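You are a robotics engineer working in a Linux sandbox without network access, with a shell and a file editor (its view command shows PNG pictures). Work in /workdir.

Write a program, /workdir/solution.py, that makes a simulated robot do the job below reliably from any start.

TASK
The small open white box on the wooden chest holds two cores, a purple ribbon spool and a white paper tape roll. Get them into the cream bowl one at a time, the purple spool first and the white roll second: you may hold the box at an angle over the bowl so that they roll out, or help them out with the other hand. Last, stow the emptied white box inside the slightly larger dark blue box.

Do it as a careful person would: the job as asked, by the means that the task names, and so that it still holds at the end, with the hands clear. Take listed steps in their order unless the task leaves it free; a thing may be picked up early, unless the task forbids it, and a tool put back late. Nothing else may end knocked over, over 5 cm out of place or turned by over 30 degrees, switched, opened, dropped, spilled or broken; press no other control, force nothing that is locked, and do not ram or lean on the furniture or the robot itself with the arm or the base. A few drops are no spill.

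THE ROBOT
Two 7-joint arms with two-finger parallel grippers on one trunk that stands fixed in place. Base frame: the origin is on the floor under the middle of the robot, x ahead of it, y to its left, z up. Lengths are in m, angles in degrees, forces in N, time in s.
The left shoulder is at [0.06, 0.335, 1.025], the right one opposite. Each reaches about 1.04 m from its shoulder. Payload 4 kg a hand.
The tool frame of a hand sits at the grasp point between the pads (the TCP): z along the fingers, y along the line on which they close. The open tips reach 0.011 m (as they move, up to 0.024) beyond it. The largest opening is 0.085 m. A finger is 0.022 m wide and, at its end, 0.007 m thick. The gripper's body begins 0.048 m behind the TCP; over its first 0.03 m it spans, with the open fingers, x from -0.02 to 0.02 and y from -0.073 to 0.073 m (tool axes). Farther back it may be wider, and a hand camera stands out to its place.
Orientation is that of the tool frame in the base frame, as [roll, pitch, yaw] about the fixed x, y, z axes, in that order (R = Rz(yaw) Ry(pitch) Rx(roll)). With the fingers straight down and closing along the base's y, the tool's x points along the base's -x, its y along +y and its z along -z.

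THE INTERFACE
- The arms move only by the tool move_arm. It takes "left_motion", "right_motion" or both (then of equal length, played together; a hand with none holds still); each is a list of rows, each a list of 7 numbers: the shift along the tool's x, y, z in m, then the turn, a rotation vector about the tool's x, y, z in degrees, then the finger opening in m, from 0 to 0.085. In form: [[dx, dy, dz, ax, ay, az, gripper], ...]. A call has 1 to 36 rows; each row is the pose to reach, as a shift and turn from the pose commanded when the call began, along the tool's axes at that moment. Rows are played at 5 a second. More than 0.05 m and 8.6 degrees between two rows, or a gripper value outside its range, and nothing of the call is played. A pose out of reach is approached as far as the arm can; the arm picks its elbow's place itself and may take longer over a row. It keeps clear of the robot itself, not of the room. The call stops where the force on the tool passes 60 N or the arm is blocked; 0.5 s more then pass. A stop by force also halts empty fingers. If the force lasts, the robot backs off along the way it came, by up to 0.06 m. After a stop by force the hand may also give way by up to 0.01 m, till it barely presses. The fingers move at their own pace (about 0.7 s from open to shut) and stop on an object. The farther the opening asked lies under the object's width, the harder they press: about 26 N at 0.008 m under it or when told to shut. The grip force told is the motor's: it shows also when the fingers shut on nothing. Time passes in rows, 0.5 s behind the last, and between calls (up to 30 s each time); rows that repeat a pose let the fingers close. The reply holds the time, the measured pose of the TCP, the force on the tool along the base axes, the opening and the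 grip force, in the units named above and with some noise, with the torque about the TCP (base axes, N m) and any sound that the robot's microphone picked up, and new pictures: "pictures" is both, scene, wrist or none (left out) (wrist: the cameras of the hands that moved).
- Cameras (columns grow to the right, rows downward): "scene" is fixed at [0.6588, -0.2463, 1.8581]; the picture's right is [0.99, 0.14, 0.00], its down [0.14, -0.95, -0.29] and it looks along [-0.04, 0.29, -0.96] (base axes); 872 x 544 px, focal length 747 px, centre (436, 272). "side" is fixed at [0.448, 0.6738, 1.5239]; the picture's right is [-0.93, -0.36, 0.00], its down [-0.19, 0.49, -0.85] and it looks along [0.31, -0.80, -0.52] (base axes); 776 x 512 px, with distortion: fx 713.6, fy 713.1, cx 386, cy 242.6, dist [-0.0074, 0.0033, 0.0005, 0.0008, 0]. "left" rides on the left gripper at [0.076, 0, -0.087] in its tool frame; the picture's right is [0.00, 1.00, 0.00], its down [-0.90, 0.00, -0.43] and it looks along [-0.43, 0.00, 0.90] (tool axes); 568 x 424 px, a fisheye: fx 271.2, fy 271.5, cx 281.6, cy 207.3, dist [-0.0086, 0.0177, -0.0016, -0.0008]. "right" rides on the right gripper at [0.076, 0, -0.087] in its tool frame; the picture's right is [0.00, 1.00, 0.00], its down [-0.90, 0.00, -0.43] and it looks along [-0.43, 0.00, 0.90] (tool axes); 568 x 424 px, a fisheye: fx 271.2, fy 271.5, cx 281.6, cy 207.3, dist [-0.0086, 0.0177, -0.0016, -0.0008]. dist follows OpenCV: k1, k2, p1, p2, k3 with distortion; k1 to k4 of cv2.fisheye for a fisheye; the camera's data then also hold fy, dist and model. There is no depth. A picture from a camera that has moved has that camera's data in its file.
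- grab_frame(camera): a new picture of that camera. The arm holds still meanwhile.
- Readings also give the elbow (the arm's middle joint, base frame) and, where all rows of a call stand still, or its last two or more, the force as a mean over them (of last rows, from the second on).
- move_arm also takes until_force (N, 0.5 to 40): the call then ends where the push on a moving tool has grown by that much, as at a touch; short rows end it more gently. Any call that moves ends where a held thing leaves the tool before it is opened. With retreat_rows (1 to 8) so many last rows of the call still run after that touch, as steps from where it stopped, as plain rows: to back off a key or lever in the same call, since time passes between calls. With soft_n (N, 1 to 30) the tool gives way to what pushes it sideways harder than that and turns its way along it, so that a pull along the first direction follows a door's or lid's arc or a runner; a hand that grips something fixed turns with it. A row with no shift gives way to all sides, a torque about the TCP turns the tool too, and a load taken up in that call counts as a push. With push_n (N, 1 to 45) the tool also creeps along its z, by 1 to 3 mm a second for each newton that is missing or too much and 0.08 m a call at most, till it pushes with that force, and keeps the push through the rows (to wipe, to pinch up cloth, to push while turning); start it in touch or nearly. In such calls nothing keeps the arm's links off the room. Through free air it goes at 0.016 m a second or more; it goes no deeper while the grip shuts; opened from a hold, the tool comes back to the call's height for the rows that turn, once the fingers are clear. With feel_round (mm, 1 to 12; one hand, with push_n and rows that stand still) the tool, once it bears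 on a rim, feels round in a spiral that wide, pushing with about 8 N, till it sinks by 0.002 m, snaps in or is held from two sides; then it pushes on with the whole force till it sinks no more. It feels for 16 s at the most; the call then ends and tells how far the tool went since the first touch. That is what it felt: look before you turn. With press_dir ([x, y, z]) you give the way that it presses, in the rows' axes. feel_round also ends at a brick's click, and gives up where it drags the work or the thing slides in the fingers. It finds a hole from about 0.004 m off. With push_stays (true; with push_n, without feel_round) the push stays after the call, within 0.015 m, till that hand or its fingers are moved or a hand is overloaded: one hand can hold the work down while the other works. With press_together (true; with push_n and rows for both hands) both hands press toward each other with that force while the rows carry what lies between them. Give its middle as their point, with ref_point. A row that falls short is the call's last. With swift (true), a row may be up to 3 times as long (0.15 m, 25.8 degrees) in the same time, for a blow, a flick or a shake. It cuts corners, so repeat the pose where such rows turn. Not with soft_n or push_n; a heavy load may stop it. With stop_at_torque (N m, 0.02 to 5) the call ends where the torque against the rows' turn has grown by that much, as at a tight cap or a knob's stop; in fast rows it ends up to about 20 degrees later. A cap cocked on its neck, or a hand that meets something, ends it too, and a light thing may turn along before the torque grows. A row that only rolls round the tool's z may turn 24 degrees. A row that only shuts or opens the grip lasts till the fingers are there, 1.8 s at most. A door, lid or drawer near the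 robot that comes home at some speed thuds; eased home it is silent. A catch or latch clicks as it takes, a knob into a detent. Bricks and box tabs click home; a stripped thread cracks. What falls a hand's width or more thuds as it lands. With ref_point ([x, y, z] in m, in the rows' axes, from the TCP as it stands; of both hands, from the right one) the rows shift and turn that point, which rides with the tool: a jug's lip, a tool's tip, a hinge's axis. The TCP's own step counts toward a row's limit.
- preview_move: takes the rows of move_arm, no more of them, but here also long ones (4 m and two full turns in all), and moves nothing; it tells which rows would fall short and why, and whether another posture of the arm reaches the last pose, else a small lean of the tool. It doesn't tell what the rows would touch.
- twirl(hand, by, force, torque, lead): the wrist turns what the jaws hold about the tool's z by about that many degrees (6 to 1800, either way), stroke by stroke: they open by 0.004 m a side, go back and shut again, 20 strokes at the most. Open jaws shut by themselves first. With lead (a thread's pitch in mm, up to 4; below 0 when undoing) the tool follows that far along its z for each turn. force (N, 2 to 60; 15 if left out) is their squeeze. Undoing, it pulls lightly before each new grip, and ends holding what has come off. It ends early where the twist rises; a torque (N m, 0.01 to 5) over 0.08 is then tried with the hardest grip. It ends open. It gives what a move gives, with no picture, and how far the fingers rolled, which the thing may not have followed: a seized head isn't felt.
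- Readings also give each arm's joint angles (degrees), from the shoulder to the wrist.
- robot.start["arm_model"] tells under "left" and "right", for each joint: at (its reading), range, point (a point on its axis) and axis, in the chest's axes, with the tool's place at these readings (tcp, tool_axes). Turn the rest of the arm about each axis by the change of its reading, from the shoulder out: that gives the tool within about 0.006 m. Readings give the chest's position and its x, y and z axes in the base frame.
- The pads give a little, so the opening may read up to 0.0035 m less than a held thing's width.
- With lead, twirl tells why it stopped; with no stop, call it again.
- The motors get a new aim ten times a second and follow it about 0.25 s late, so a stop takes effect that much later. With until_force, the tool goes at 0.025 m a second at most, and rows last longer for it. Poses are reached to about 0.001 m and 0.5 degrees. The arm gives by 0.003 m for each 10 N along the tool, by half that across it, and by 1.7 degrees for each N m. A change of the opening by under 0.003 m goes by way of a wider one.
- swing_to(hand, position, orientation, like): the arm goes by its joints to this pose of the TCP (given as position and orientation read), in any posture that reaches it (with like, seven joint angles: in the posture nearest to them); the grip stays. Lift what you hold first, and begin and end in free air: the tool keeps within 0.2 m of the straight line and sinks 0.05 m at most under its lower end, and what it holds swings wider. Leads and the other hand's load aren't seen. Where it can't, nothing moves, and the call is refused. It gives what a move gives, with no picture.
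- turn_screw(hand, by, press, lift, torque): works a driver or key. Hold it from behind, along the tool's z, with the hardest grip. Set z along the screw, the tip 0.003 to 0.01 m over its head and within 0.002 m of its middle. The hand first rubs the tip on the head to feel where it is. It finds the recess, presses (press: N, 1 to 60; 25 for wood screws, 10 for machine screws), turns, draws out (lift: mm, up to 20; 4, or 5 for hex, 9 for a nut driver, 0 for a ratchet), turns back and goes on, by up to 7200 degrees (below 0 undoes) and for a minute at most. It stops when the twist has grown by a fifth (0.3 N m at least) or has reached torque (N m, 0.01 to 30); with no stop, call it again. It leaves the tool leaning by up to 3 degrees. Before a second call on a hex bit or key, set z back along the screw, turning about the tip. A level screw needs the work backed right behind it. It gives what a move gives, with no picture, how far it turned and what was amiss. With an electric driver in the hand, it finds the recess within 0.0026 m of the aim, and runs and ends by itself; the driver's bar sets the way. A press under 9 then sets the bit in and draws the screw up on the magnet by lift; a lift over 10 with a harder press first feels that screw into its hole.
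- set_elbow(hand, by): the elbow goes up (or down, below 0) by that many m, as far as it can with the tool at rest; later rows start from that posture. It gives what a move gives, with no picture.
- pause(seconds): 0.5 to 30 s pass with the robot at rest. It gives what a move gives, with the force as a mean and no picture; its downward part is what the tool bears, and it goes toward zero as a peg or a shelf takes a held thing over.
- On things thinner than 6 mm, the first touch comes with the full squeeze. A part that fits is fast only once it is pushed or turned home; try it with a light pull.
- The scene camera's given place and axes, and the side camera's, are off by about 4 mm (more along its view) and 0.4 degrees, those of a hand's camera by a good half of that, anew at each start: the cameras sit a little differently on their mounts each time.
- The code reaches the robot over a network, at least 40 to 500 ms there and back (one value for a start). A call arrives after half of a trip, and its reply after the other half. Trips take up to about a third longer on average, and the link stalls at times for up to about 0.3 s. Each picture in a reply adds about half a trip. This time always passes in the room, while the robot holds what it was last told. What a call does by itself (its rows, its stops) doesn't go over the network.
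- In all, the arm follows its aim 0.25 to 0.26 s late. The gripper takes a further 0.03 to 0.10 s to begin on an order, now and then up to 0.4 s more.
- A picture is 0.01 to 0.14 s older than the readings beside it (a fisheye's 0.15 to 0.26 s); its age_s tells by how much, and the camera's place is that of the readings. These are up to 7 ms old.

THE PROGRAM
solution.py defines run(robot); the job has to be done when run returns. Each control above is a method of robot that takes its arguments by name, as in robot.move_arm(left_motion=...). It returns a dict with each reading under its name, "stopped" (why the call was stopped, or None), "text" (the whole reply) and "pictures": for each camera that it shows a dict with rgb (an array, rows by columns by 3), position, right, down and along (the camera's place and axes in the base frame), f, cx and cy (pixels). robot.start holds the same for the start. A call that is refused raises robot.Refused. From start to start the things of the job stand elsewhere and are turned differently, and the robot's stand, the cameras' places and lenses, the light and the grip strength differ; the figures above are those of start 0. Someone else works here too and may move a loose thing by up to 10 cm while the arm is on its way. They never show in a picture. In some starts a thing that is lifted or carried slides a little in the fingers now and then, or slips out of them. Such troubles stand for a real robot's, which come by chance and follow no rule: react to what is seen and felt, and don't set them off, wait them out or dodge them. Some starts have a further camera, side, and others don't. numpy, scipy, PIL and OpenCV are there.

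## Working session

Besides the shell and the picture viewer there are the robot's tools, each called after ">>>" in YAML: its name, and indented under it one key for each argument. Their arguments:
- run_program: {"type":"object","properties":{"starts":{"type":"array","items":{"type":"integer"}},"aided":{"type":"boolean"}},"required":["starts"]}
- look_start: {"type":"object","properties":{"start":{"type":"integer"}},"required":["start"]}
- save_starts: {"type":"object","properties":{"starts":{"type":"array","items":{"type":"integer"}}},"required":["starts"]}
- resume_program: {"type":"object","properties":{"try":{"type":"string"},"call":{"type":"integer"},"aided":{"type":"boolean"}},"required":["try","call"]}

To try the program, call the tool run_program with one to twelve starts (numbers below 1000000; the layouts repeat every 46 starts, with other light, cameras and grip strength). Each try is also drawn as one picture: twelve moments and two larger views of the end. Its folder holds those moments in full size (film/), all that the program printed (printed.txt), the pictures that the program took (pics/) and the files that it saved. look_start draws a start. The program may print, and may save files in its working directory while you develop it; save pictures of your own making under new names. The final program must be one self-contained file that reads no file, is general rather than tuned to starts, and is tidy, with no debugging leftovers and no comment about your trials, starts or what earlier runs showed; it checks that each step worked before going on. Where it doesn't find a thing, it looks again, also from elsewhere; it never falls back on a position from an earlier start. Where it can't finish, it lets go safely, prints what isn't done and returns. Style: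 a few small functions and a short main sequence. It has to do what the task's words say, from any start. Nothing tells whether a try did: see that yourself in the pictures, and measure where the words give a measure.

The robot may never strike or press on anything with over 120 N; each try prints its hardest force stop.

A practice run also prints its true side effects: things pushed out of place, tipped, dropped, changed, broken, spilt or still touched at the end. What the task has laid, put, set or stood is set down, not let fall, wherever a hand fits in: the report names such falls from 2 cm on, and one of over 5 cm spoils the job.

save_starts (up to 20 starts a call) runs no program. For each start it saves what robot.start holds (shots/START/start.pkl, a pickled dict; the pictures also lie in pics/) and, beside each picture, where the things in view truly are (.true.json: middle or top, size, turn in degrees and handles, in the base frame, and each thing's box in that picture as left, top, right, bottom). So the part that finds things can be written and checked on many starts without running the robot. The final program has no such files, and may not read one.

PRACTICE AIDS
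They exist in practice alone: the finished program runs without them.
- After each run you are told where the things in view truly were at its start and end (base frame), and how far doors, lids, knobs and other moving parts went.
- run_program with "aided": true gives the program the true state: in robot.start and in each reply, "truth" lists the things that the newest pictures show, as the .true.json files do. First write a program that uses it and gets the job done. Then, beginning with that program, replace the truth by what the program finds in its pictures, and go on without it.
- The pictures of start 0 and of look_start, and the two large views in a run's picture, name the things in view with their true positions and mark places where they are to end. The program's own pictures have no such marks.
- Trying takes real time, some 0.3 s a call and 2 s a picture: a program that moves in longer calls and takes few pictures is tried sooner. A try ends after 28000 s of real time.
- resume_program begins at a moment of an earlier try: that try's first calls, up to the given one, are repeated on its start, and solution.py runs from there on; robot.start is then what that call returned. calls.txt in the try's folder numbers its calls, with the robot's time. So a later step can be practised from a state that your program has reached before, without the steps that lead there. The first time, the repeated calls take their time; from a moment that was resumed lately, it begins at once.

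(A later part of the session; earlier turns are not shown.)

```bash
cd /workdir && ls && cat build.sh && cat dev.py
```

```text
__pycache__
build.sh
crop.py
dbg.py
dev.py
geo.py
mont.py
pics
runs
shots
solution.py
start0
t1.py
t2.py
t3.py
t4.py
tab.py
v
vis.py
#!/bin/bash
cd /workdir
if [ "$1" = final ]; then grep -v '# DBG' dev.py > solution.py; else cat dev.py dbg.py > solution.py; fi
python3 -m py_compile solution.py && wc -l solution.py
"""Lifts two cores out of a white box into a bowl, then stows the white box in a blue one."""
import itertools

import cv2
import numpy as np
from scipy.spatial.transform import Rotation as Rot

CHEST_TOP = 0.85
UP = np.array([0.0, 0.0, 1.0])
OPEN = 0.085
TIP = 0.023
CAMERA_AT, CAMERA_LOOKS = np.array([0.076, 0, -0.087]), np.array([-0.43, 0, 0.9])
HAND_LENGTH, WRIST_REACH = 0.31, 0.722
RNG = np.random.default_rng(0)


class Trouble(Exception):
    """A step did not work out."""


def spin(axis, degrees):
    return Rot.from_euler(axis, degrees, degrees=True)


def leaning(lean, heading):
    """Fingers down, tipped forward by lean towards heading, camera on the upper side."""
    return spin("z", heading) * spin("y", -lean) * spin("x", 180)


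def bearing(vector):
    return np.degrees(np.arctan2(vector[1], vector[0]))


class Pose:
    def __init__(self, at=(0, 0, 0), turn=Rot.identity()):
        self.at, self.turn = np.array(at, float), turn

    def __mul__(self, other):
        return Pose(self(other.at), self.turn * other.turn)

    def __add__(self, shift):
        return Pose(self.at + shift, self.turn)

    def __call__(self, points):
        return self.turn.apply(points) + self.at

    def inv(self):
        return Pose(-self.turn.inv().apply(self.at), self.turn.inv())

    def toward(self, other, part):
        turn = Rot.from_rotvec((self.turn.inv() * other.turn).as_rotvec() * part)
        return Pose(self.at + (other.at - self.at) * part, self.turn * turn)

    @property
    def axis(self):
        return self.turn.apply(UP)

    @property
    def tilt(self):
        return np.degrees(np.arccos(np.clip(self.axis[2], -1, 1)))


# ---------------------------------------------------------------- seeing

class View:
    """One picture, prepared for matching: edge directions at three blurs, and colour maps."""

    def __init__(self, camera):
        self.camera = camera
        self.eye = np.array(camera["position"], float)
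        self.axes = np.array([camera["right"], camera["down"], camera["along"]], float)
        log = np.log(cv2.GaussianBlur(camera["rgb"].astype(np.float32), (0, 0), 0.7) + 25)
        self.edges = edge_fields(log)
        self.tints = tint_maps(log)
        self.free = np.ones(log.shape[:2], np.float32)

    def project(self, points):
        camera = self.camera
        x, y, z = np.moveaxis((points - self.eye) @ self.axes.T, -1, 0)
        k = camera.get("dist", np.zeros(4))
        if camera.get("model") == "fisheye":
            radius = np.hypot(x, y) + 1e-9
            angle = np.arctan2(radius, z)
            scale = angle * np.polyval([k[3], k[2], k[1], k[0], 1], angle * angle) / radius
        else:
            z = np.maximum(z, 0.01)
            scale = np.polyval([k[1], k[0], 1], np.minimum((x * x + y * y) / (z * z), 1)) / z
        return np.stack([camera["cx"] + camera["f"] * scale * x,
                         camera["cy"] + camera.get("fy", camera["f"]) * scale * y], -1).astype(np.float32)

    def hide(self, points):
        """Leaves out of the matching what lies behind the body that these points span."""
        hull = cv2.convexHull(self.project(points).astype(np.int32))
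        cv2.fillConvexPoly(self.free, hull, 0)
        cv2.polylines(self.free, [hull], True, 0, 7)


def edge_fields(log):
    red, green, blue = np.moveaxis(log, 2, 0)
    layers = np.dstack([log.mean(2), 2 * (red - blue), 1.2 * (red + blue - 2 * green)])
    gx, gy = (cv2.Scharr(layers, -1, *order) / 32 for order in ((1, 0), (0, 1)))
    field = np.dstack([(gx * gx - gy * gy).sum(2), 2 * (gx * gy).sum(2)])
    power = np.linalg.norm(field, axis=2)
    across = np.arctan2(field[..., 1], field[..., 0]) / 2
    rows, columns = np.indices(power.shape, np.float32)
    for step in (1, -1):
        beside = cv2.remap(power, columns + step * np.cos(across), rows + step * np.sin(across), cv2.INTER_LINEAR)
        field[power < beside] = 0
    field /= power[..., None] + 0.02 ** 2
    return [cv2.GaussianBlur(field, (0, 0), blur) * (2.5 * blur) for blur in (6.0, 2.5, 1.0)]


def tint_maps(log):
    light = log.mean(2)
    middle = np.median(light)
    dark = np.clip((middle - 0.6 - light) / 0.3, 0, 1)
    red, blue = (c - np.median(c[light >= middle]) / 2 for c in (log[..., 0] - log[..., 1], log[..., 2] - log[..., 1]))
    return {"white": np.clip((0.2 - np.hypot(red, blue)) / 0.08, 0, 1) * (1 - dark),
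            "blue": np.maximum(dark, np.clip((blue - 0.15) / 0.1, 0, 1)),
            "purple": np.clip((np.minimum(red, blue) - 0.02) / 0.08, 0, 1)}


def sample(image, pixels):
    return cv2.remap(image, pixels, None, cv2.INTER_LINEAR)


class Thing:
    """A hollow thing. Its pose is that of the middle of its mouth, z pointing out of the mouth."""
    square = False

    def __init__(self, name, tint, half, height, wall):
        self.name, self.tint, self.half, self.height, self.wall = name, tint, half, height, wall
        self.pose = None
        part, copies = self.edge_part()
        turns = spin("z", np.arange(copies) * 360 / copies).as_matrix().transpose(0, 2, 1)
        self.points, self.along = ((np.array(part)[:, i:i + 3] @ turns).reshape(-1, 3) for i in (0, 3))
        self.weight = np.tile(np.array(part)[:, 6], copies)
        self.skin = np.array(list(itertools.product(*[(-half / 2, 0, half / 2)] * 2, [-height / 2])))

    def edge_part(self):
        """Rows of (point, direction, weight), and how often they repeat around the axis."""
        return [(radius, 0, 0, 0, 1, 0, 1) for radius in (self.half, self.half - self.wall)], 24

    def visible(self, eyes):
        return np.ones((len(eyes), len(self.points)))

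    def gap(self, points, pose=None):
        """How near the points come to the wall."""
        x, y, z = (pose or self.pose).inv()(points).T
        radius = np.maximum(abs(x), abs(y)) if self.square else np.hypot(x, y)
        beside = np.maximum(abs(radius - self.half + self.wall / 2) - self.wall / 2, 0)
        return np.hypot(beside, np.maximum(abs(z + self.height / 2) - self.height / 2, 0)).min()


class Box(Thing):
    square = True

    def edge_part(self):
        half, spots = self.half - self.wall / 2, np.linspace(-0.9, 0.9, 10)
        rim = [(half, half * s, 0, 0, 1, 0, 1) for s in spots]
        foot = [(half, half * s, -self.height, 0, 1, 0, 0.6) for s in spots[1::2]]
        corner = [(half, half, -self.height * s, 0, 0, 1, 0.6) for s in (0.15, 0.4, 0.65, 0.9)]
        return rim + foot + corner, 4

    def visible(self, eyes):
        flat, depth, eyes = self.points[:, :2], -self.points[:, 2:], eyes[:, None]
        in_mouth = flat + (eyes[..., :2] - flat) * depth / np.maximum(eyes[..., 2:] + depth, 1e-6)
        facing = (abs(flat) > self.half - self.wall) & (eyes[..., :2] * np.sign(flat) > self.half)
        return (abs(in_mouth).max(-1) < self.half) | facing.any(-1)


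def match(thing, places, turns, views, level):
    """How well the thing's edges and colour agree with the views (0 to 1), for many poses at once."""
    turns, places, total = turns.as_matrix(), places[:, None], 0
    rows = turns.transpose(0, 2, 1)
    points = thing.points @ rows + places
    for view in views:
        pixels = view.project(points)
        dx, dy = np.moveaxis(view.project(points + 0.001 * thing.along @ rows) - pixels, -1, 0)
        field = sample(view.edges[level], pixels)
        edge = (field[..., 0] * (dy * dy - dx * dx) - field[..., 1] * 2 * dx * dy) / (dx * dx + dy * dy + 1e-9)
        weight = thing.weight * thing.visible(((view.eye - places) @ turns)[:, 0])
        seen = weight * sample(view.free, pixels)
        support = (np.tanh(1.3 * edge) * seen).sum(1) / (0.8 * seen.sum(1) + 0.2 * weight.sum(1))
        skin = view.project(thing.skin @ rows + places)
        tint = sample(np.maximum(view.tints[thing.tint], 1 - view.free), skin).mean(1)
        total = total + support * (0.5 + np.minimum(tint, 0.5))
    return total / len(views)


def fit(thing, views, guess, reach, rise=0.0, tilt=0.0, yaw=45.0, count=5000):
    """The best pose near the guess, and its match: random trials, of which the best climb on."""
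    def unpack(offsets):
        turns = Rot.from_rotvec(offsets[:, 3:] * [1, 1, 0]) * Rot.from_rotvec(offsets[:, 3:] * UP)
        return guess.at + offsets[:, :3], turns * guess.turn

    def rate(offsets, level):
        return match(thing, *unpack(offsets), views, level)

    spread = np.r_[reach, reach, rise, np.radians([tilt, tilt, yaw * thing.square])]
    best = spread * RNG.uniform(-1, 1, (count, 6))
    values = np.concatenate([rate(part, 0) for part in np.array_split(best, 1 + count // 2000)])
    best = best[np.argsort(-values)[:20]]
    step = np.minimum(spread, [0.012, 0.012, 0.008, 0.08, 0.08, 0.15])
    for level in np.repeat([0, 1, 2], 9):
        trials = best[:, None] + step * RNG.normal(size=(len(best), 40, 6)) * RNG.uniform(size=(len(best), 40, 1))
        trials[:, 0] = best
        values = rate(trials.reshape(-1, 6), level).reshape(len(best), -1)
        best = trials[np.arange(len(best)), values.argmax(1)]
        step = step * 0.89
    places, turns = unpack(best)
    winner = values.max(1).argmax()
    dbg_fit(thing, views, Pose(places[winner], turns[winner]), values.max())  # DBG
    return Pose(places[winner], turns[winner]), values.max()


# ---------------------------------------------------------------- moving

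def hand_outline(opening):
    """Points on the gripper's outer edges, in the tool frame."""
    half, points = opening / 2, []
    finger = np.array([(0.011, half, TIP), (0.011, half + 0.007, TIP), (0.011, half + 0.013, TIP - 0.007),
                       (0.014, half + 0.029, -0.024), (0.014, 0.062 + half / 4, -0.067)])
    knuckle = np.array([(0.011, half, TIP), (0.011, half, -0.014), (0.02, half + 0.008, -0.017), (0.02, 0.013, -0.08)])
    block = np.array([(0.04, 0.018, -0.075), (0.058, 0.018, -0.075), (0.058, 0.018, -0.113), (0.045, 0.02, -0.2)])
    for line in (finger, knuckle, block):
        for a, b in zip(line, line[1:]):
            points.extend(np.linspace(a, b, 2 + int(np.linalg.norm(b - a) / 0.003)))
    return np.concatenate([np.array(points) * [x, y, 1] for x in (1, -1) for y in (1, -1)])


class Arm:
    def __init__(self, robot, hand):
        self.robot, self.hand = robot, hand
        self.shoulder = np.array([0.06, 0.335 if hand == "left" else -0.335, 1.025])
        self.home = Pose(self.shoulder * [1, 0.9, 1] + [0.32, 0, 0.125], leaning(20, 0))
        self.opening = OPEN
        self.note(robot.start)
        self.aim = self.pose

    def note(self, reply):
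        self.reply = reply
        self.pose = Pose(reply[self.hand + "_position"], spin("xyz", reply[self.hand + "_orientation"]))

    def unfold(self):
        """Swings to the home pose, in the posture with the elbow up and the wrist's joints mid-range."""
        self.note(self.robot.swing_to(hand=self.hand, position=self.home.at.tolist(), like=[0, -13, 0, 102, 0, 71, 0],
                                      orientation=self.home.turn.as_euler("xyz", degrees=True).tolist()))
        self.aim = self.pose

    def spare(self, pose):
        """How much farther the arm could stretch at this pose."""
        return WRIST_REACH - np.linalg.norm(pose.at - HAND_LENGTH * pose.axis - self.shoulder)

    def within_reach(self, pose):
        """The pose, leaning away from the shoulder by as much as it takes to reach it."""
        hinge = spin("z", bearing(pose.at - self.shoulder)).apply([0, -1, 0])
        options = [Pose(pose.at, Rot.from_rotvec(hinge * more, degrees=True) * pose.turn) for more in range(45)]
        return next((option for option in options if self.spare(option) > 0), options[-1])

    def go(self, *way, opening=None, pace=1.0, **options):
        """Moves through the poses in straight, eased lines. Returns whether it got to the last one."""
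        self.opening = self.opening if opening is None else opening
        poses = []
        for a, b in zip((self.aim,) + way, way):
            size = max(np.linalg.norm(b.at - a.at) / 0.03, (a.turn.inv() * b.turn).magnitude() / 0.093)
            parts = (1 - np.cos(np.linspace(0, np.pi, 3 + int(size / pace))[1:])) / 2
            poses += [a.toward(b, part) for part in parts]
        poses.append(way[-1])
        for first in range(0, len(poses), 36):
            steps = [self.aim.inv() * pose for pose in poses[first:first + 36]]
            rows = [[*step.at.tolist(), *step.turn.as_rotvec(degrees=True).tolist(), self.opening] for step in steps]
            self.note(self.robot.move_arm(**{self.hand + "_motion": rows}, **options))
            self.aim = self.aim * steps[-1]
            dbg_move(self, options)  # DBG
            if self.reply["stopped"] or np.linalg.norm(self.aim.at - self.pose.at) > 0.005:
                self.aim = self.pose
                return False
        return True

    def must_go(self, *way, **options):
        if not self.go(*way, **options):
            raise Trouble(f"the {self.hand} arm did not get there: {self.reply['stopped'] or 'out of reach'}")

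    def fingers(self, opening):
        """Sets the fingers and returns the opening that they come to."""
        self.go(self.aim, opening=opening)
        return self.reply[self.hand + "_opening"]

    def travel(self, pose, opening=None):
        """Goes to a pose over the chest without passing lower than it."""
        rise = max(pose.at[2] - self.aim.at[2], 0)
        over = [self.within_reach(self.aim + UP * rise)] if rise > 0.02 and self.aim.at[2] < CHEST_TOP + 0.18 else []
        self.must_go(*over, pose, opening=opening)

    def look(self):
        view = View(self.robot.grab_frame(camera=self.hand)["pictures"][self.hand])
        outline = hand_outline(self.opening)
        for side in (1, -1):
            view.hide(self.pose(outline[(outline[:, 1] * side >= 0) & (outline[:, 2] > -0.03)]))
        return view

    def look_at(self, target, distance, aside=0.0):
        """Brings the hand camera before the target, as nearly over it as the arm's reach allows."""
        for lean in range(20, 72, 2):
            turn = leaning(lean, bearing(target - self.shoulder))
            pose = Pose(target - turn.apply(CAMERA_AT + distance * CAMERA_LOOKS + [0, aside, 0]), turn)
            if self.spare(pose) > 0.005:
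                break
        self.travel(pose, OPEN)
        return self.look()


# ---------------------------------------------------------------- the job

class Job:
    def __init__(self, robot):
        self.robot = robot
        self.arms = [Arm(robot, "left"), Arm(robot, "right")]
        self.white = Box("white box", "white", 0.059, 0.087, 0.002)
        self.blue = Box("blue box", "blue", 0.072, 0.107, 0.002)
        self.bowl = Thing("bowl", "white", 0.082, 0.076, 0.004)
        self.spool = Thing("purple spool", "purple", 0.0215, 0.052, 0.003)
        self.roll = Thing("white roll", "white", 0.0285, 0.037, 0.0085)


def standing(thing, at, floor=CHEST_TOP):
    return Pose([at[0], at[1], floor + thing.height])


def survey(job, things):
    view = View(job.robot.grab_frame(camera="scene")["pictures"]["scene"])
    for thing in things:
        loose = thing is job.blue
        thing.pose, _ = fit(thing, [view], standing(thing, (0.78, 0), CHEST_TOP + 0.01 * loose), 0.38, 0.01 * loose, 6 * loose,
                            count=50000)


def find(job, arm, thing):
    loose = thing is job.blue
    for _ in range(4):
        views = [arm.look_at(thing.pose.at, 0.25 if loose else 0.2, aside) for aside in ((0.03, -0.03) if loose else (0,))]
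        guess = standing(thing, thing.pose.at, CHEST_TOP + 0.015 * loose)
        pose, value = fit(thing, views, guess, 0.12, 0.015 * loose, 12 * loose, count=20000)
        moved = np.linalg.norm(pose.at - thing.pose.at)
        if value > 0.35:
            thing.pose = pose
            if moved < 0.035:
                return views
    raise Trouble(f"the {thing.name} was not found")


def plan_core_pinch(arm, core, obstacles, least_lean):
    opening, best = core.half + 0.0005, (-np.inf, None)
    outline = hand_outline(opening)
    ahead = bearing(core.pose.at - arm.shoulder)
    for lean, swerve, side in itertools.product(range(10, 40, 4), range(-60, 61, 5), (1, -1)):
        turn = leaning(lean, ahead + swerve)
        tip = core.pose.at + spin("z", ahead + swerve).apply([0.002, side * (core.half + 0.015) / 2, -0.018])
        pose = Pose(tip - turn.apply(UP * TIP), turn)
        if arm.spare(pose + UP * 0.04) > 0:
            room = min(thing.gap(pose(outline)) for thing in obstacles)
            value = min(room, 0.007) * 1000 - abs(lean - least_lean) / 6 - abs(swerve) / 40
            if value > best[0]:
                best = value, pose
                note = room, lean, swerve, side  # DBG
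    print("pinch", note)  # DBG
    return best[1], opening


def move_core(job, arm, core, other, slot):
    views = find(job, arm, job.white)
    for thing in (core, other) if slot > 0 else (core,):
        thing.pose, _ = fit(thing, views, standing(thing, job.white.pose.at, CHEST_TOP + 0.004), 0.04)
    pinch, opening = plan_core_pinch(arm, core, [job.white, other], 16)
    above = arm.within_reach(pinch + UP * 0.07)
    arm.must_go(above, opening=opening)
    fit(core, [arm.look()], core.pose, 0.02)
    arm.go(pinch + UP * 0.035)
    arm.go(pinch, until_force=4)
    arm.look()  # DBG
    print("held", arm.fingers(0))  # DBG
    arm.look()  # DBG
    held = arm.pose.inv() * core.pose
    height = job.white.pose.at[2] + 0.015 + core.height - core.pose.at[2]
    arm.must_go(arm.aim + UP * 0.04)
    arm.look()  # DBG
    arm.must_go(arm.within_reach(arm.aim + UP * (height - 0.04)))
    heading = bearing(job.bowl.pose.at - arm.shoulder)
    turn = spin("z", heading - bearing(pinch.axis)) * core.pose.turn
    spot = job.bowl.pose.at + spin("z", heading).apply([slot, 0, 0])
    down = Pose(standing(core, spot, CHEST_TOP + 0.007).at, turn) * held.inv()
    arm.must_go(arm.within_reach(down + UP * height))
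    fit(job.bowl, [arm.look()], job.bowl.pose, 0.05)
    arm.must_go(arm.within_reach(down + UP * 0.03))
    arm.go(arm.within_reach(down + UP * -0.004), until_force=2.5)
    arm.fingers(opening - 0.003)
    arm.must_go(arm.within_reach(arm.aim + UP * 0.07))
    views = find(job, arm, job.bowl)
    core.pose, _ = fit(core, views, standing(core, spot, CHEST_TOP + 0.008), 0.03, 0.005, 10)


def stow_poses(job, side):
    """The white box in the blue box's frame: above it, half in, and with its far edge on the floor."""
    white, blue = job.white, job.blue
    tipped = spin("x", 8 * side)
    far_rim, far_foot = tipped.apply([[0, -side * white.half, 0], [0, -side * white.half, -white.height]])
    rest = Pose([0, -side * (blue.half - 0.005) - far_rim[1], 0.006 - blue.height - far_foot[2]], tipped)
    return Pose(UP * (white.height + 0.015)), Pose(UP * (white.height - 0.045)), rest


def plan_stow(job):
    best, outline, wide = (-np.inf, None), hand_outline(0.008), hand_outline(0.024)
    quarters = [Pose(turn=spin("z", 90 * k)) for k in range(4)]
    for arm, white_turn, blue_turn in itertools.product(job.arms, quarters, quarters):
        start, goal = job.white.pose * white_turn, job.blue.pose * blue_turn
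        swerves = [abs((bearing(p.turn.apply([1, 0, 0])) - bearing(p.at - arm.shoulder) + 180) % 360 - 180) for p in (start, goal)]
        if max(swerves) > 60:
            continue
        for side, lean, along in itertools.product((1, -1), range(15, 66, 5), (0, -0.01, -0.02, -0.03)):
            turn = leaning(lean, 0)
            tip = np.array([along, side * (job.white.half - 0.001), 0.011 * np.sin(np.radians(lean)) - 0.018])
            grip = Pose(tip - turn.apply(UP * TIP), turn)
            way = [goal * pose * grip for pose in stow_poses(job, side)]
            spare = min(arm.spare(pose) for pose in way + [start * grip + UP * 0.05])
            if spare > 0:
                room = min(job.white.gap((start * grip)(wide[wide[:, 2] < 0.0])), job.bowl.gap((start * grip)(wide)))
                fit_in = job.blue.gap(way[-1](outline))
                value = min(room, 0.005) * 1000 + min(fit_in, 0.004) * 1000 + min(spare, 0.015) * 100 - lean / 10 - max(swerves) / 40 + along * 30
                if value > best[0]:
                    best = value, (arm, start, blue_turn, grip, side)
                    note = arm.hand, side, lean, along, np.round([spare, room, fit_in], 4), np.round(swerves)  # DBG
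    print("stow", note)  # DBG
    return best[1]


def stow(job, arm):
    find(job, arm, job.blue)
    chosen = plan_stow(job)[0]
    if chosen is not arm:
        arm.travel(arm.home)
        arm = chosen
        find(job, arm, job.blue)
    find(job, arm, job.white)
    job.arms = [arm]
    arm, start, blue_turn, grip, side = plan_stow(job)
    pinch = start * grip
    arm.must_go(arm.within_reach(pinch + UP * 0.05), opening=0.024)
    fit(job.white, [arm.look()], start, 0.02, yaw=10)
    arm.go(pinch, until_force=4)
    print("held", arm.fingers(0))  # DBG
    goal = job.blue.pose * blue_turn
    above, half_in, rest = (goal * pose for pose in stow_poses(job, side))
    arm.must_go(arm.within_reach(pinch + UP * (above.at[2] + 0.02 - start.at[2])))
    box, _ = fit(job.white, [arm.look()], arm.pose * grip.inv(), 0.01, 0.01, 8, 8)
    grip = box.inv() * arm.pose
    arm.must_go(arm.within_reach(above * Pose([0, -side * 0.12, 0.02]) * grip))
    view = arm.look()
    view.hide((arm.pose * grip.inv())(job.white.points))
    fit(job.blue, [view], goal, 0.02, 0.01, 4, 10)
    arm.must_go(above * grip)
    view = arm.look()
    box, _ = fit(job.white, [view], arm.pose * grip.inv(), 0.01, 0.01, 8, 8)
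    grip = box.inv() * arm.pose
    view.hide(box(job.white.points))
    fit(job.blue, [view], goal, 0.004, 0, 0, 2)
    if arm.go(half_in * grip, until_force=3):
        arm.look()  # DBG
        arm.go(rest * grip, until_force=3)
    arm.look()  # DBG
    arm.fingers(0.009)
    arm.look()  # DBG
    arm.go(arm.aim * Pose(UP * -0.015) + goal.axis * 0.03, arm.within_reach(arm.aim + UP * 0.09))
    views = find(job, arm, job.blue)
    fit(job.white, views, job.blue.pose * Pose(UP * -0.014), 0.015, 0.01, 5, 12)
    arm.travel(arm.home)


def run(robot):
    dbg_start(robot)  # DBG
    job = Job(robot)
    for arm in job.arms:
        arm.unfold()
    survey(job, [job.white, job.bowl, job.blue])
    arm = min(job.arms, key=lambda arm: np.linalg.norm(job.white.pose.at - arm.shoulder))
    find(job, arm, job.bowl)
    move_core(job, arm, job.spool, job.roll, 0.027)
    move_core(job, arm, job.roll, job.spool, -0.027)
    stow(job, arm)
```

```bash
cd /workdir && cat dbg.py && cat mont.py geo.py && ls runs && tail -60 solution.py
```

```text
import builtins, sys
_log = open("log.txt", "w", buffering=1)
_truth = {}
_n = [0]
_NAMES = {"white box": "small white gift box", "blue box": "small blue gift box", "bowl": "scrap bowl", "purple spool": "purple ribbon spool", "white roll": "white tape roll"}
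def print(*a, **k):
    builtins.print(*a, file=_log)
    if _log.tell() and a and isinstance(a[0], str) and (a[0][0].isupper()): builtins.print(*a)
def dbg_start(robot):
    def wrap(name):
        f = getattr(robot, name)
        def g(*a, **k):
            r = f(*a, **k); _n[0] += 1
            for t in r.get("truth", []) or []: _truth[t["name"]] = t
            return r
        setattr(robot, name, g)
    for n in ("move_arm", "grab_frame", "swing_to", "pause", "preview_move"): wrap(n)
def dbg_fit(thing, views, pose, value):
    c = pose(UP * -thing.height / 2); t = _truth.get(_NAMES[thing.name]); o = ""
    if t: o = f"err {np.round(1000 * (c - t['centre'])).astype(int)} tilt* {t['tilt']}" + (f" yawerr {(bearing(pose.turn.apply([1, 0, 0])) - t['yaw'] + 45) % 90 - 45:.1f}" if thing.square else "")
    print(f"  fit#{_n[0]} {sys._getframe(2).f_code.co_name} {thing.name} v{value:.2f} {np.round(c, 3)} tilt {pose.tilt:.1f} yaw {bearing(pose.turn.apply([1, 0, 0])):.0f}", o)
    v = views[-1]; im = v.camera["rgb"][..., ::-1].copy(); im[v.free < 1] = im[v.free < 1] // 2 + np.uint8([40, 0, 0])
    im = cv2.resize(im, None, fx=1.5, fy=1.5)
    for q in v.project(pose(thing.points))[thing.visible(pose.inv()(v.eye)[None])[0] > 0]:
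        cv2.circle(im, tuple(int(x) for x in np.round((q + .5) * 1.5 - .5)), 1, (0, 255, 0), -1)
    cv2.imwrite(f"fit_{_n[0]:03d}_{thing.name.replace(' ', '')}_{value:.2f}.jpg", im)
def dbg_move(arm, options):
    r = arm.reply; h = arm.hand
    extra = [l for l in r["text"].split("\n") if not l.startswith(("t:", "left_", "right_", "chest", "left joints", "right joints"))]
    print(f"mv#{_n[0]} t{r['t']} {h[0]} {np.round(arm.pose.at, 3)} e{np.round(1000 * (arm.pose.at - arm.aim.at)).astype(int)} {np.degrees((arm.pose.turn.inv() * arm.aim.turn).magnitude()):.1f} F{r[h + '_force']} o{r[h + '_opening']} g{r[h + '_gripper_force']} j4:{r[h + '_joint angles'][3]:.0f}", options.get("until_force", ""), *extra)
import sys,cv2,numpy as np
def mont(files,out,cols=3,w=None,labels=None):
    ims=[cv2.imread(f) if isinstance(f,str) else f for f in files]
    if w: ims=[cv2.resize(i,(w,int(i.shape[0]*w/i.shape[1])),interpolation=cv2.INTER_AREA if w<i.shape[1] else cv2.INTER_CUBIC) for i in ims]
    H=max(i.shape[0] for i in ims);W=max(i.shape[1] for i in ims)
    rows=(len(ims)+cols-1)//cols
    M=np.zeros((rows*H,cols*W,3),np.uint8)
    for k,i in enumerate(ims):
        i=i.copy()
        if labels: cv2.putText(i,str(labels[k]),(5,18),0,0.55,(0,255,255),2)
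        M[k//cols*H:k//cols*H+i.shape[0],k%cols*W:k%cols*W+i.shape[1]]=i
    cv2.imwrite(out,M)
if __name__=='__main__':
    mont(sys.argv[4:],sys.argv[1],int(sys.argv[2]),int(sys.argv[3]),[ '/'.join(f.split('/')[-3::2]) for f in sys.argv[4:]])
import numpy as np, cv2, pickle, json, glob
from scipy.spatial.transform import Rotation as Rot
def project(cam,P):
    P=np.asarray(P,float)
    d=P-np.asarray(cam['position'])
    x,y,z=d@np.asarray(cam['right']),d@np.asarray(cam['down']),d@np.asarray(cam['along'])
    k=cam.get('dist')
    if cam.get('model')=='fisheye':
        r=np.hypot(x,y)+1e-12;t=np.arctan2(r,z);t2=t*t
        s=t*(1+t2*(k[0]+t2*(k[1]+t2*(k[2]+t2*k[3]))))/r
        u,v=x*s,y*s
    else:
        u,v=x/z,y/z
        if k is not None:
            r2=u*u+v*v;s=1+r2*(k[0]+r2*(k[1]+r2*k[4]))
            u,v=u*s+2*k[2]*u*v+k[3]*(r2+2*u*u),v*s+k[2]*(r2+2*v*v)+2*k[3]*u*v
    return np.stack([cam['cx']+cam['f']*u,cam['cy']+cam.get('fy',cam['f'])*v],-1)
def load(s):
    d=pickle.load(open(f'shots/{s}/start.pkl','rb'));T={}
    for f in glob.glob(f'shots/{s}/pics/*.true.json'):
        for t in json.load(open(f))['things']: T[t['name']]=t
    return d,T
003_start12
004_start0
004_start1
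004_start14
004_start17
004_start22
004_start26
004_start3
004_start7
005_start3
006_start3
007_start0
008_start0
008_start1
009_start1
010_start1
    arm.fingers(0.009)
    arm.look()  # DBG
    arm.go(arm.aim * Pose(UP * -0.015) + goal.axis * 0.03, arm.within_reach(arm.aim + UP * 0.09))
    views = find(job, arm, job.blue)
    fit(job.white, views, job.blue.pose * Pose(UP * -0.014), 0.015, 0.01, 5, 12)
    arm.travel(arm.home)


def run(robot):
    dbg_start(robot)  # DBG
    job = Job(robot)
    for arm in job.arms:
        arm.unfold()
    survey(job, [job.white, job.bowl, job.blue])
    arm = min(job.arms, key=lambda arm: np.linalg.norm(job.white.pose.at - arm.shoulder))
    find(job, arm, job.bowl)
    move_core(job, arm, job.spool, job.roll, 0.027)
    move_core(job, arm, job.roll, job.spool, -0.027)
    stow(job, arm)


import builtins, sys
_log = open("log.txt", "w", buffering=1)
_truth = {}
_n = [0]
_NAMES = {"white box": "small white gift box", "blue box": "small blue gift box", "bowl": "scrap bowl", "purple spool": "purple ribbon spool", "white roll": "white tape roll"}
def print(*a, **k):
    builtins.print(*a, file=_log)
    if _log.tell() and a and isinstance(a[0], str) and (a[0][0].isupper()): builtins.print(*a)
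def dbg_start(robot):
    def wrap(name):
        f = getattr(robot, name)
        def g(*a, **k):
            r = f(*a, **k); _n[0] += 1
            for t in r.get("truth", []) or []: _truth[t["name"]] = t
            return r
        setattr(robot, name, g)
    for n in ("move_arm", "grab_frame", "swing_to", "pause", "preview_move"): wrap(n)
def dbg_fit(thing, views, pose, value):
    c = pose(UP * -thing.height / 2); t = _truth.get(_NAMES[thing.name]); o = ""
    if t: o = f"err {np.round(1000 * (c - t['centre'])).astype(int)} tilt* {t['tilt']}" + (f" yawerr {(bearing(pose.turn.apply([1, 0, 0])) - t['yaw'] + 45) % 90 - 45:.1f}" if thing.square else "")
    print(f"  fit#{_n[0]} {sys._getframe(2).f_code.co_name} {thing.name} v{value:.2f} {np.round(c, 3)} tilt {pose.tilt:.1f} yaw {bearing(pose.turn.apply([1, 0, 0])):.0f}", o)
    v = views[-1]; im = v.camera["rgb"][..., ::-1].copy(); im[v.free < 1] = im[v.free < 1] // 2 + np.uint8([40, 0, 0])
    im = cv2.resize(im, None, fx=1.5, fy=1.5)
    for q in v.project(pose(thing.points))[thing.visible(pose.inv()(v.eye)[None])[0] > 0]:
        cv2.circle(im, tuple(int(x) for x in np.round((q + .5) * 1.5 - .5)), 1, (0, 255, 0), -1)
    cv2.imwrite(f"fit_{_n[0]:03d}_{thing.name.replace(' ', '')}_{value:.2f}.jpg", im)
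def dbg_move(arm, options):
    r = arm.reply; h = arm.hand
    extra = [l for l in r["text"].split("\n") if not l.startswith(("t:", "left_", "right_", "chest", "left joints", "right joints"))]
    print(f"mv#{_n[0]} t{r['t']} {h[0]} {np.round(arm.pose.at, 3)} e{np.round(1000 * (arm.pose.at - arm.aim.at)).astype(int)} {np.degrees((arm.pose.turn.inv() * arm.aim.turn).magnitude()):.1f} F{r[h + '_force']} o{r[h + '_opening']} g{r[h + '_gripper_force']} j4:{r[h + '_joint angles'][3]:.0f}", options.get("until_force", ""), *extra)

def run(robot):
    dbg_start(robot)
    arm = Arm(robot, "left"); arm.opening = 0.024
    def tell():
        arm.look(); t=_truth["small white gift box"]; print(t["centre"], t["yaw"], t["tilt"])
    arm.go(arm.aim + [0.018, 0, -0.014], until_force=3); arm.fingers(0); tell()
    for i in range(4):
        arm.go(arm.aim + UP * 0.04); tell()
```

```bash
cd /workdir && ls runs/008_start0 | head -50 && cat runs/008_start0/log.txt | cut -c1-200 | head -70
```

```text
calls.txt
film
film.png
fit_003_bluebox_0.80.jpg
fit_003_bowl_0.67.jpg
fit_003_whitebox_0.70.jpg
fit_005_bowl_0.43.jpg
fit_007_purplespool_0.75.jpg
fit_007_whitebox_0.52.jpg
fit_007_whiteroll_0.80.jpg
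fit_009_purplespool_0.75.jpg
fit_019_bowl_0.38.jpg
fit_025_bowl_0.47.jpg
fit_025_purplespool_0.55.jpg
fit_027_whitebox_0.50.jpg
fit_027_whiteroll_0.81.jpg
fit_029_whiteroll_0.73.jpg
fit_039_bowl_0.40.jpg
fit_045_bowl_0.49.jpg
fit_045_whiteroll_0.79.jpg
fit_049_bluebox_0.70.jpg
fit_054_bluebox_0.70.jpg
fit_056_whitebox_0.66.jpg
fit_058_whitebox_0.66.jpg
fit_062_whitebox_0.53.jpg
fit_064_bluebox_0.59.jpg
fit_066_bluebox_0.34.jpg
fit_066_whitebox_0.55.jpg
fit_077_bluebox_0.29.jpg
fit_081_bluebox_0.30.jpg
fit_085_bluebox_0.30.jpg
fit_089_bluebox_0.31.jpg
log.txt
pics
printed.txt
solution.py
  fit#3 survey white box v0.70 [0.637 0.114 0.894] tilt 0.0 yaw 0 err [-3 14 -1] tilt* 0 yawerr 0.4
  fit#3 survey bowl v0.67 [ 0.596 -0.065  0.888] tilt 0.0 yaw 0 err [-3 12  0] tilt* 0
  fit#3 survey blue box v0.80 [ 0.835 -0.063  0.914] tilt 5.2 yaw 50 err [-4 13  3] tilt* 5 yawerr 0.5
mv#4 t24.9 l [ 0.576 -0.052  1.018] e[-2  0  1] 0.1 F[-0.1, 0.5, -0.3] o0.0851 g0.1 j4:69 
  fit#5 find bowl v0.43 [ 0.599 -0.078  0.888] tilt 0.0 yaw 0 err [ 0 -1  0] tilt* 0
mv#6 t27.9 l [0.614 0.12  1.027] e[-2 -2 -1] 0.3 F[0.2, -1.4, -0.5] o0.0851 g0.1 j4:80 
  fit#7 find white box v0.52 [0.64  0.099 0.894] tilt 0.0 yaw -0 err [ 0 -1 -1] tilt* 0 yawerr -0.2
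  fit#7 move_core purple spool v0.75 [0.668 0.127 0.88 ] tilt 0.0 yaw 0 err [1 0 0] tilt* 0
  fit#7 move_core white roll v0.80 [0.618 0.078 0.872] tilt 0.0 yaw 0 err [0 0 1] tilt* 0
pinch (np.float64(0.007033251068922331), 18, 35, -1)
mv#8 t31.8 l [0.668 0.107 0.98 ] e[ 0 -1  0] 0.4 F[0.0, -0.8, 0.2] o0.0226 g0.2 j4:64 
  fit#9 move_core purple spool v0.75 [0.667 0.127 0.88 ] tilt 0.0 yaw 0 err [0 0 0] tilt* 0
mv#10 t33.8 l [0.667 0.108 0.945] e[-1  0  0] 0.3 F[0.2, 0.2, 0.7] o0.0226 g0.0 j4:68 
mv#11 t36.1 l [0.665 0.107 0.912] e[-3 -1  2] 0.3 F[0.1, 0.2, 0.4] o0.0226 g0.0 j4:72 4
mv#13 t37.9 l [0.665 0.107 0.912] e[-3 -1  2] 0.3 F[-0.9, 0.7, 0.6] o0.0084 g25.6 j4:72 
held 0.0084
mv#15 t39.7 l [0.667 0.107 0.95 ] e[-1 -1  0] 0.3 F[0.5, 0.0, 0.2] o0.0084 g26.2 j4:68 
mv#17 t41.5 l [0.666 0.108 1.009] e[-2  0  1] 0.3 F[-0.4, 0.0, 0.2] o0.0084 g25.5 j4:61 
mv#18 t44.8 l [ 0.604 -0.106  1.014] e[ 1 -2  1] 0.3 F[-0.2, -1.2, -1.2] o0.0084 g25.9 j4:51 
  fit#19 move_core bowl v0.38 [ 0.6   -0.077  0.888] tilt 0.0 yaw 0 err [1 0 0] tilt* 0
mv#20 t47.0 l [ 0.602 -0.106  0.946] e[-1 -1  1] 0.4 F[0.0, 0.3, -0.6] o0.0084 g25.9 j4:60 
mv#21 t49.4 l [ 0.603 -0.106  0.912] e[ 0 -1  1] 0.3 F[0.2, -0.3, 0.4] o0.0084 g25.4 j4:63 2.5 stopped in row 4 (left hand): the force on the tool changed by as much as was asked; the commanded pose n
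mv#22 t50.9 l [ 0.603 -0.106  0.912] e[0 0 0] 0.0 F[-0.4, -0.3, 0.7] o0.0193 g0.0 j4:63 
mv#23 t52.5 l [ 0.602 -0.107  0.984] e[ 0 -1  2] 0.0 F[-0.1, -1.1, -1.2] o0.0193 g0.1 j4:55 
mv#24 t54.6 l [ 0.582 -0.065  1.017] e[ 0 -1  0] 0.2 F[-0.5, -0.7, 0.1] o0.0851 g0.0 j4:66 
  fit#25 find bowl v0.47 [ 0.599 -0.077  0.888] tilt 0.0 yaw 0 err [0 0 0] tilt* 0
  fit#25 move_core purple spool v0.55 [ 0.625 -0.097  0.884] tilt 19.2 yaw 2 err [ 6 -6  4] tilt* 0
mv#26 t57.8 l [0.619 0.106 1.028] e[ 0 -1  0] 0.2 F[0.3, -0.3, 0.1] o0.0851 g0.1 j4:77 
  fit#27 find white box v0.50 [0.64  0.097 0.894] tilt 0.0 yaw 0 err [ 0 -3 -1] tilt* 0 yawerr 0.2
  fit#27 move_core white roll v0.81 [0.618 0.077 0.872] tilt 0.0 yaw 0 err [ 0 -1  1] tilt* 0
pinch (np.float64(0.002327717340632773), 10, 30, 1)
mv#28 t61.5 l [0.614 0.1   0.965] e[0 1 0] 0.2 F[-0.3, -0.5, 0.3] o0.0287 g0.0 j4:70 
  fit#29 move_core white roll v0.73 [0.619 0.077 0.872] tilt 0.0 yaw 0 err [ 1 -1  1] tilt* 0
mv#30 t63.5 l [0.614 0.099 0.93 ] e[ 0  0 -1] 0.2 F[0.3, -0.4, 0.0] o0.0287 g0.1 j4:74 
mv#31 t65.8 l [0.615 0.099 0.896] e[0 0 0] 0.2 F[0.3, 0.5, 0.7] o0.0287 g0.1 j4:77 4
mv#33 t67.6 l [0.614 0.098 0.896] e[0 0 0] 0.2 F[1.6, -0.5, 0.6] o0.0126 g26.0 j4:76 
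held 0.0126
mv#35 t69.4 l [0.615 0.098 0.936] e[ 1 -1  0] 0.2 F[-0.3, 0.0, -0.4] o0.0126 g25.1 j4:73 
mv#37 t71.2 l [0.614 0.099 0.995] e[-1  0  1] 0.2 F[0.2, -0.6, 0.4] o0.0126 g25.8 j4:66 
mv#38 t73.9 l [ 0.589 -0.043  0.997] e[0 0 1] 0.1 F[-0.3, 0.2, 0.0] o0.0126 g25.6 j4:54 
  fit#39 move_core bowl v0.40 [ 0.6   -0.079  0.888] tilt 0.0 yaw 0 err [ 1 -2  0] tilt* 0
mv#40 t76.1 l [ 0.588 -0.042  0.928] e[-1  1 -1] 0.2 F[-0.8, 0.3, -0.9] o0.0126 g26.3 j4:63 
mv#41 t78.5 l [ 0.59  -0.042  0.896] e[0 1 1] 0.1 F[0.1, -0.5, -0.2] o0.0126 g26.4 j4:66 2.5 stopped in row 4 (left hand): the force on the tool changed by as much as was asked; the commanded pose now
mv#42 t79.9 l [ 0.59  -0.042  0.896] e[0 0 0] 0.0 F[0.0, -0.2, 0.2] o0.0265 g0.0 j4:66 
mv#43 t81.7 l [ 0.589 -0.044  0.966] e[-1 -1  0] 0.0 F[-0.7, -0.5, 0.8] o0.0265 g0.0 j4:59 
mv#44 t83.8 l [ 0.581 -0.063  1.017] e[-1  1  0] 0.1 F[-0.1, 0.9, 0.6] o0.0852 g0.0 j4:67 
  fit#45 find bowl v0.49 [ 0.6   -0.072  0.888] tilt 0.0 yaw 0 err [ 0 -1  0] tilt* 0
  fit#45 move_core white roll v0.79 [ 0.578 -0.054  0.871] tilt 4.8 yaw 0 err [-1  3 -1] tilt* 0
mv#46 t88.1 l [ 0.796 -0.015  1.095] e[ 0  0 -2] 0.1 F[0.2, 0.6, 0.2] o0.0852 g0.1 j4:31 
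mv#48 t90.1 l [ 0.768 -0.067  1.097] e[-1  1  0] 0.1 F[0.1, -0.2, 0.8] o0.0852 g0.0 j4:32 
  fit#49 find blue box v0.70 [ 0.838 -0.075  0.915] tilt 4.5 yaw 50 err [-1  1  4] tilt* 5 yawerr 0.7
stow ('right', 1, 25, -0.01, array([0.0169, 0.0122, 0.0005]), array([37., 31.]))
mv#50 t96.4 l [0.379 0.301 1.15 ] e[-1  0  0] 0.2 F[-1.0, 0.4, 0.2] o0.0852 g0.2 j4:102 
mv#51 t100.7 r [ 0.786 -0.06   1.102] e[ 1  2 -1] 0.3 F[-0.3, -0.7, -1.1] o0.0854 g0.1 j4:29 
mv#53 t102.5 r [ 0.804 -0.117  1.103] e[ 0  2 -1] 0.3 F[0.6, -0.1, -0.4] o0.0854 g0.1 j4:30 
  fit#54 find blue box v0.70 [ 0.836 -0.071  0.912] tilt 5.2 yaw -41 err [-3  5  1] tilt* 5 yawerr 0.1
mv#55 t107.2 r [0.624 0.084 1.027] e[ 2  0 -1] 0.2 F[-0.8, -0.2, 0.2] o0.0854 g0.0 j4:51 
  fit#56 find white box v0.66 [0.638 0.102 0.894] tilt 0.0 yaw -0 err [-2  3 -1] tilt* 0 yawerr -0.1
stow ('right', 1, 25, 0, array([0.0142, 0.0122, 0.0005]), array([37., 31.]))
mv#57 t110.9 r [0.628 0.159 0.993] e[ 0 -1 -2] 0.2 F[-0.3, -0.4, -0.3] o0.0243 g0.0 j4:35 
  fit#58 stow white box v0.66 [0.64  0.102 0.894] tilt 0.0 yaw -0 err [ 0  3 -1] tilt* 0 yawerr -0.1
mv#59 t114.5 r [0.629 0.158 0.944] e[ 1 -2 -1] 0.2 F[-0.2, 0.6, 0.5] o0.0243 g0.1 j4:43 4
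mv#60 t116.0 r [0.629 0.158 0.944] e[ 1 -2 -1] 0.2 F[0.8, 0.9, 0.5] o0.0027 g20.6 j4:43 
held 0.0027
mv#61 t118.3 r [0.629 0.16  1.096] e[1 0 1] 0.3 F[0.5, 0.5, 0.0] o0.0027 g20.7 j4:22 
  fit#62 stow white box v0.53 [0.642 0.11  1.045] tilt 4.4 yaw -1 err [-1  5  2] tilt* 5 yawerr -0.5
mv#63 t122.7 r [ 0.868 -0.136  1.095] e[-1 -3  1] 0.2 F[-0.2, -0.7, 0.2] o0.0027 g20.2 j4:22 
  fit#64 stow blue box v0.59 [ 0.834 -0.071  0.909] tilt 5.4 yaw 48 err [-5  5 -2] tilt* 5 yawerr -0.9
mv#65 t125.6 r [ 0.782 -0.054  1.072] e[3 0 0] 0.3 F[-0.3, 0.7, -0.7] o0.0027 g20.7 j4:27 
  fit#66 stow white box v0.55 [ 0.832 -0.079  1.018] tilt 2.4 yaw 49 err [-2  3  0] tilt* 3 yawerr -0.6
```

```bash
cd /workdir/runs/008_start0 && python3 ../../mont.py ../../v/m.png 3 600 fit_005_bowl_0.43.jpg fit_007_purplespool_0.75.jpg fit_019_bowl_0.38.jpg fit_045_whiteroll_0.79.jpg fit_064_bluebox_0.59.jpg fit_077_bluebox_0.29.jpg
```

```text
(no output)
```

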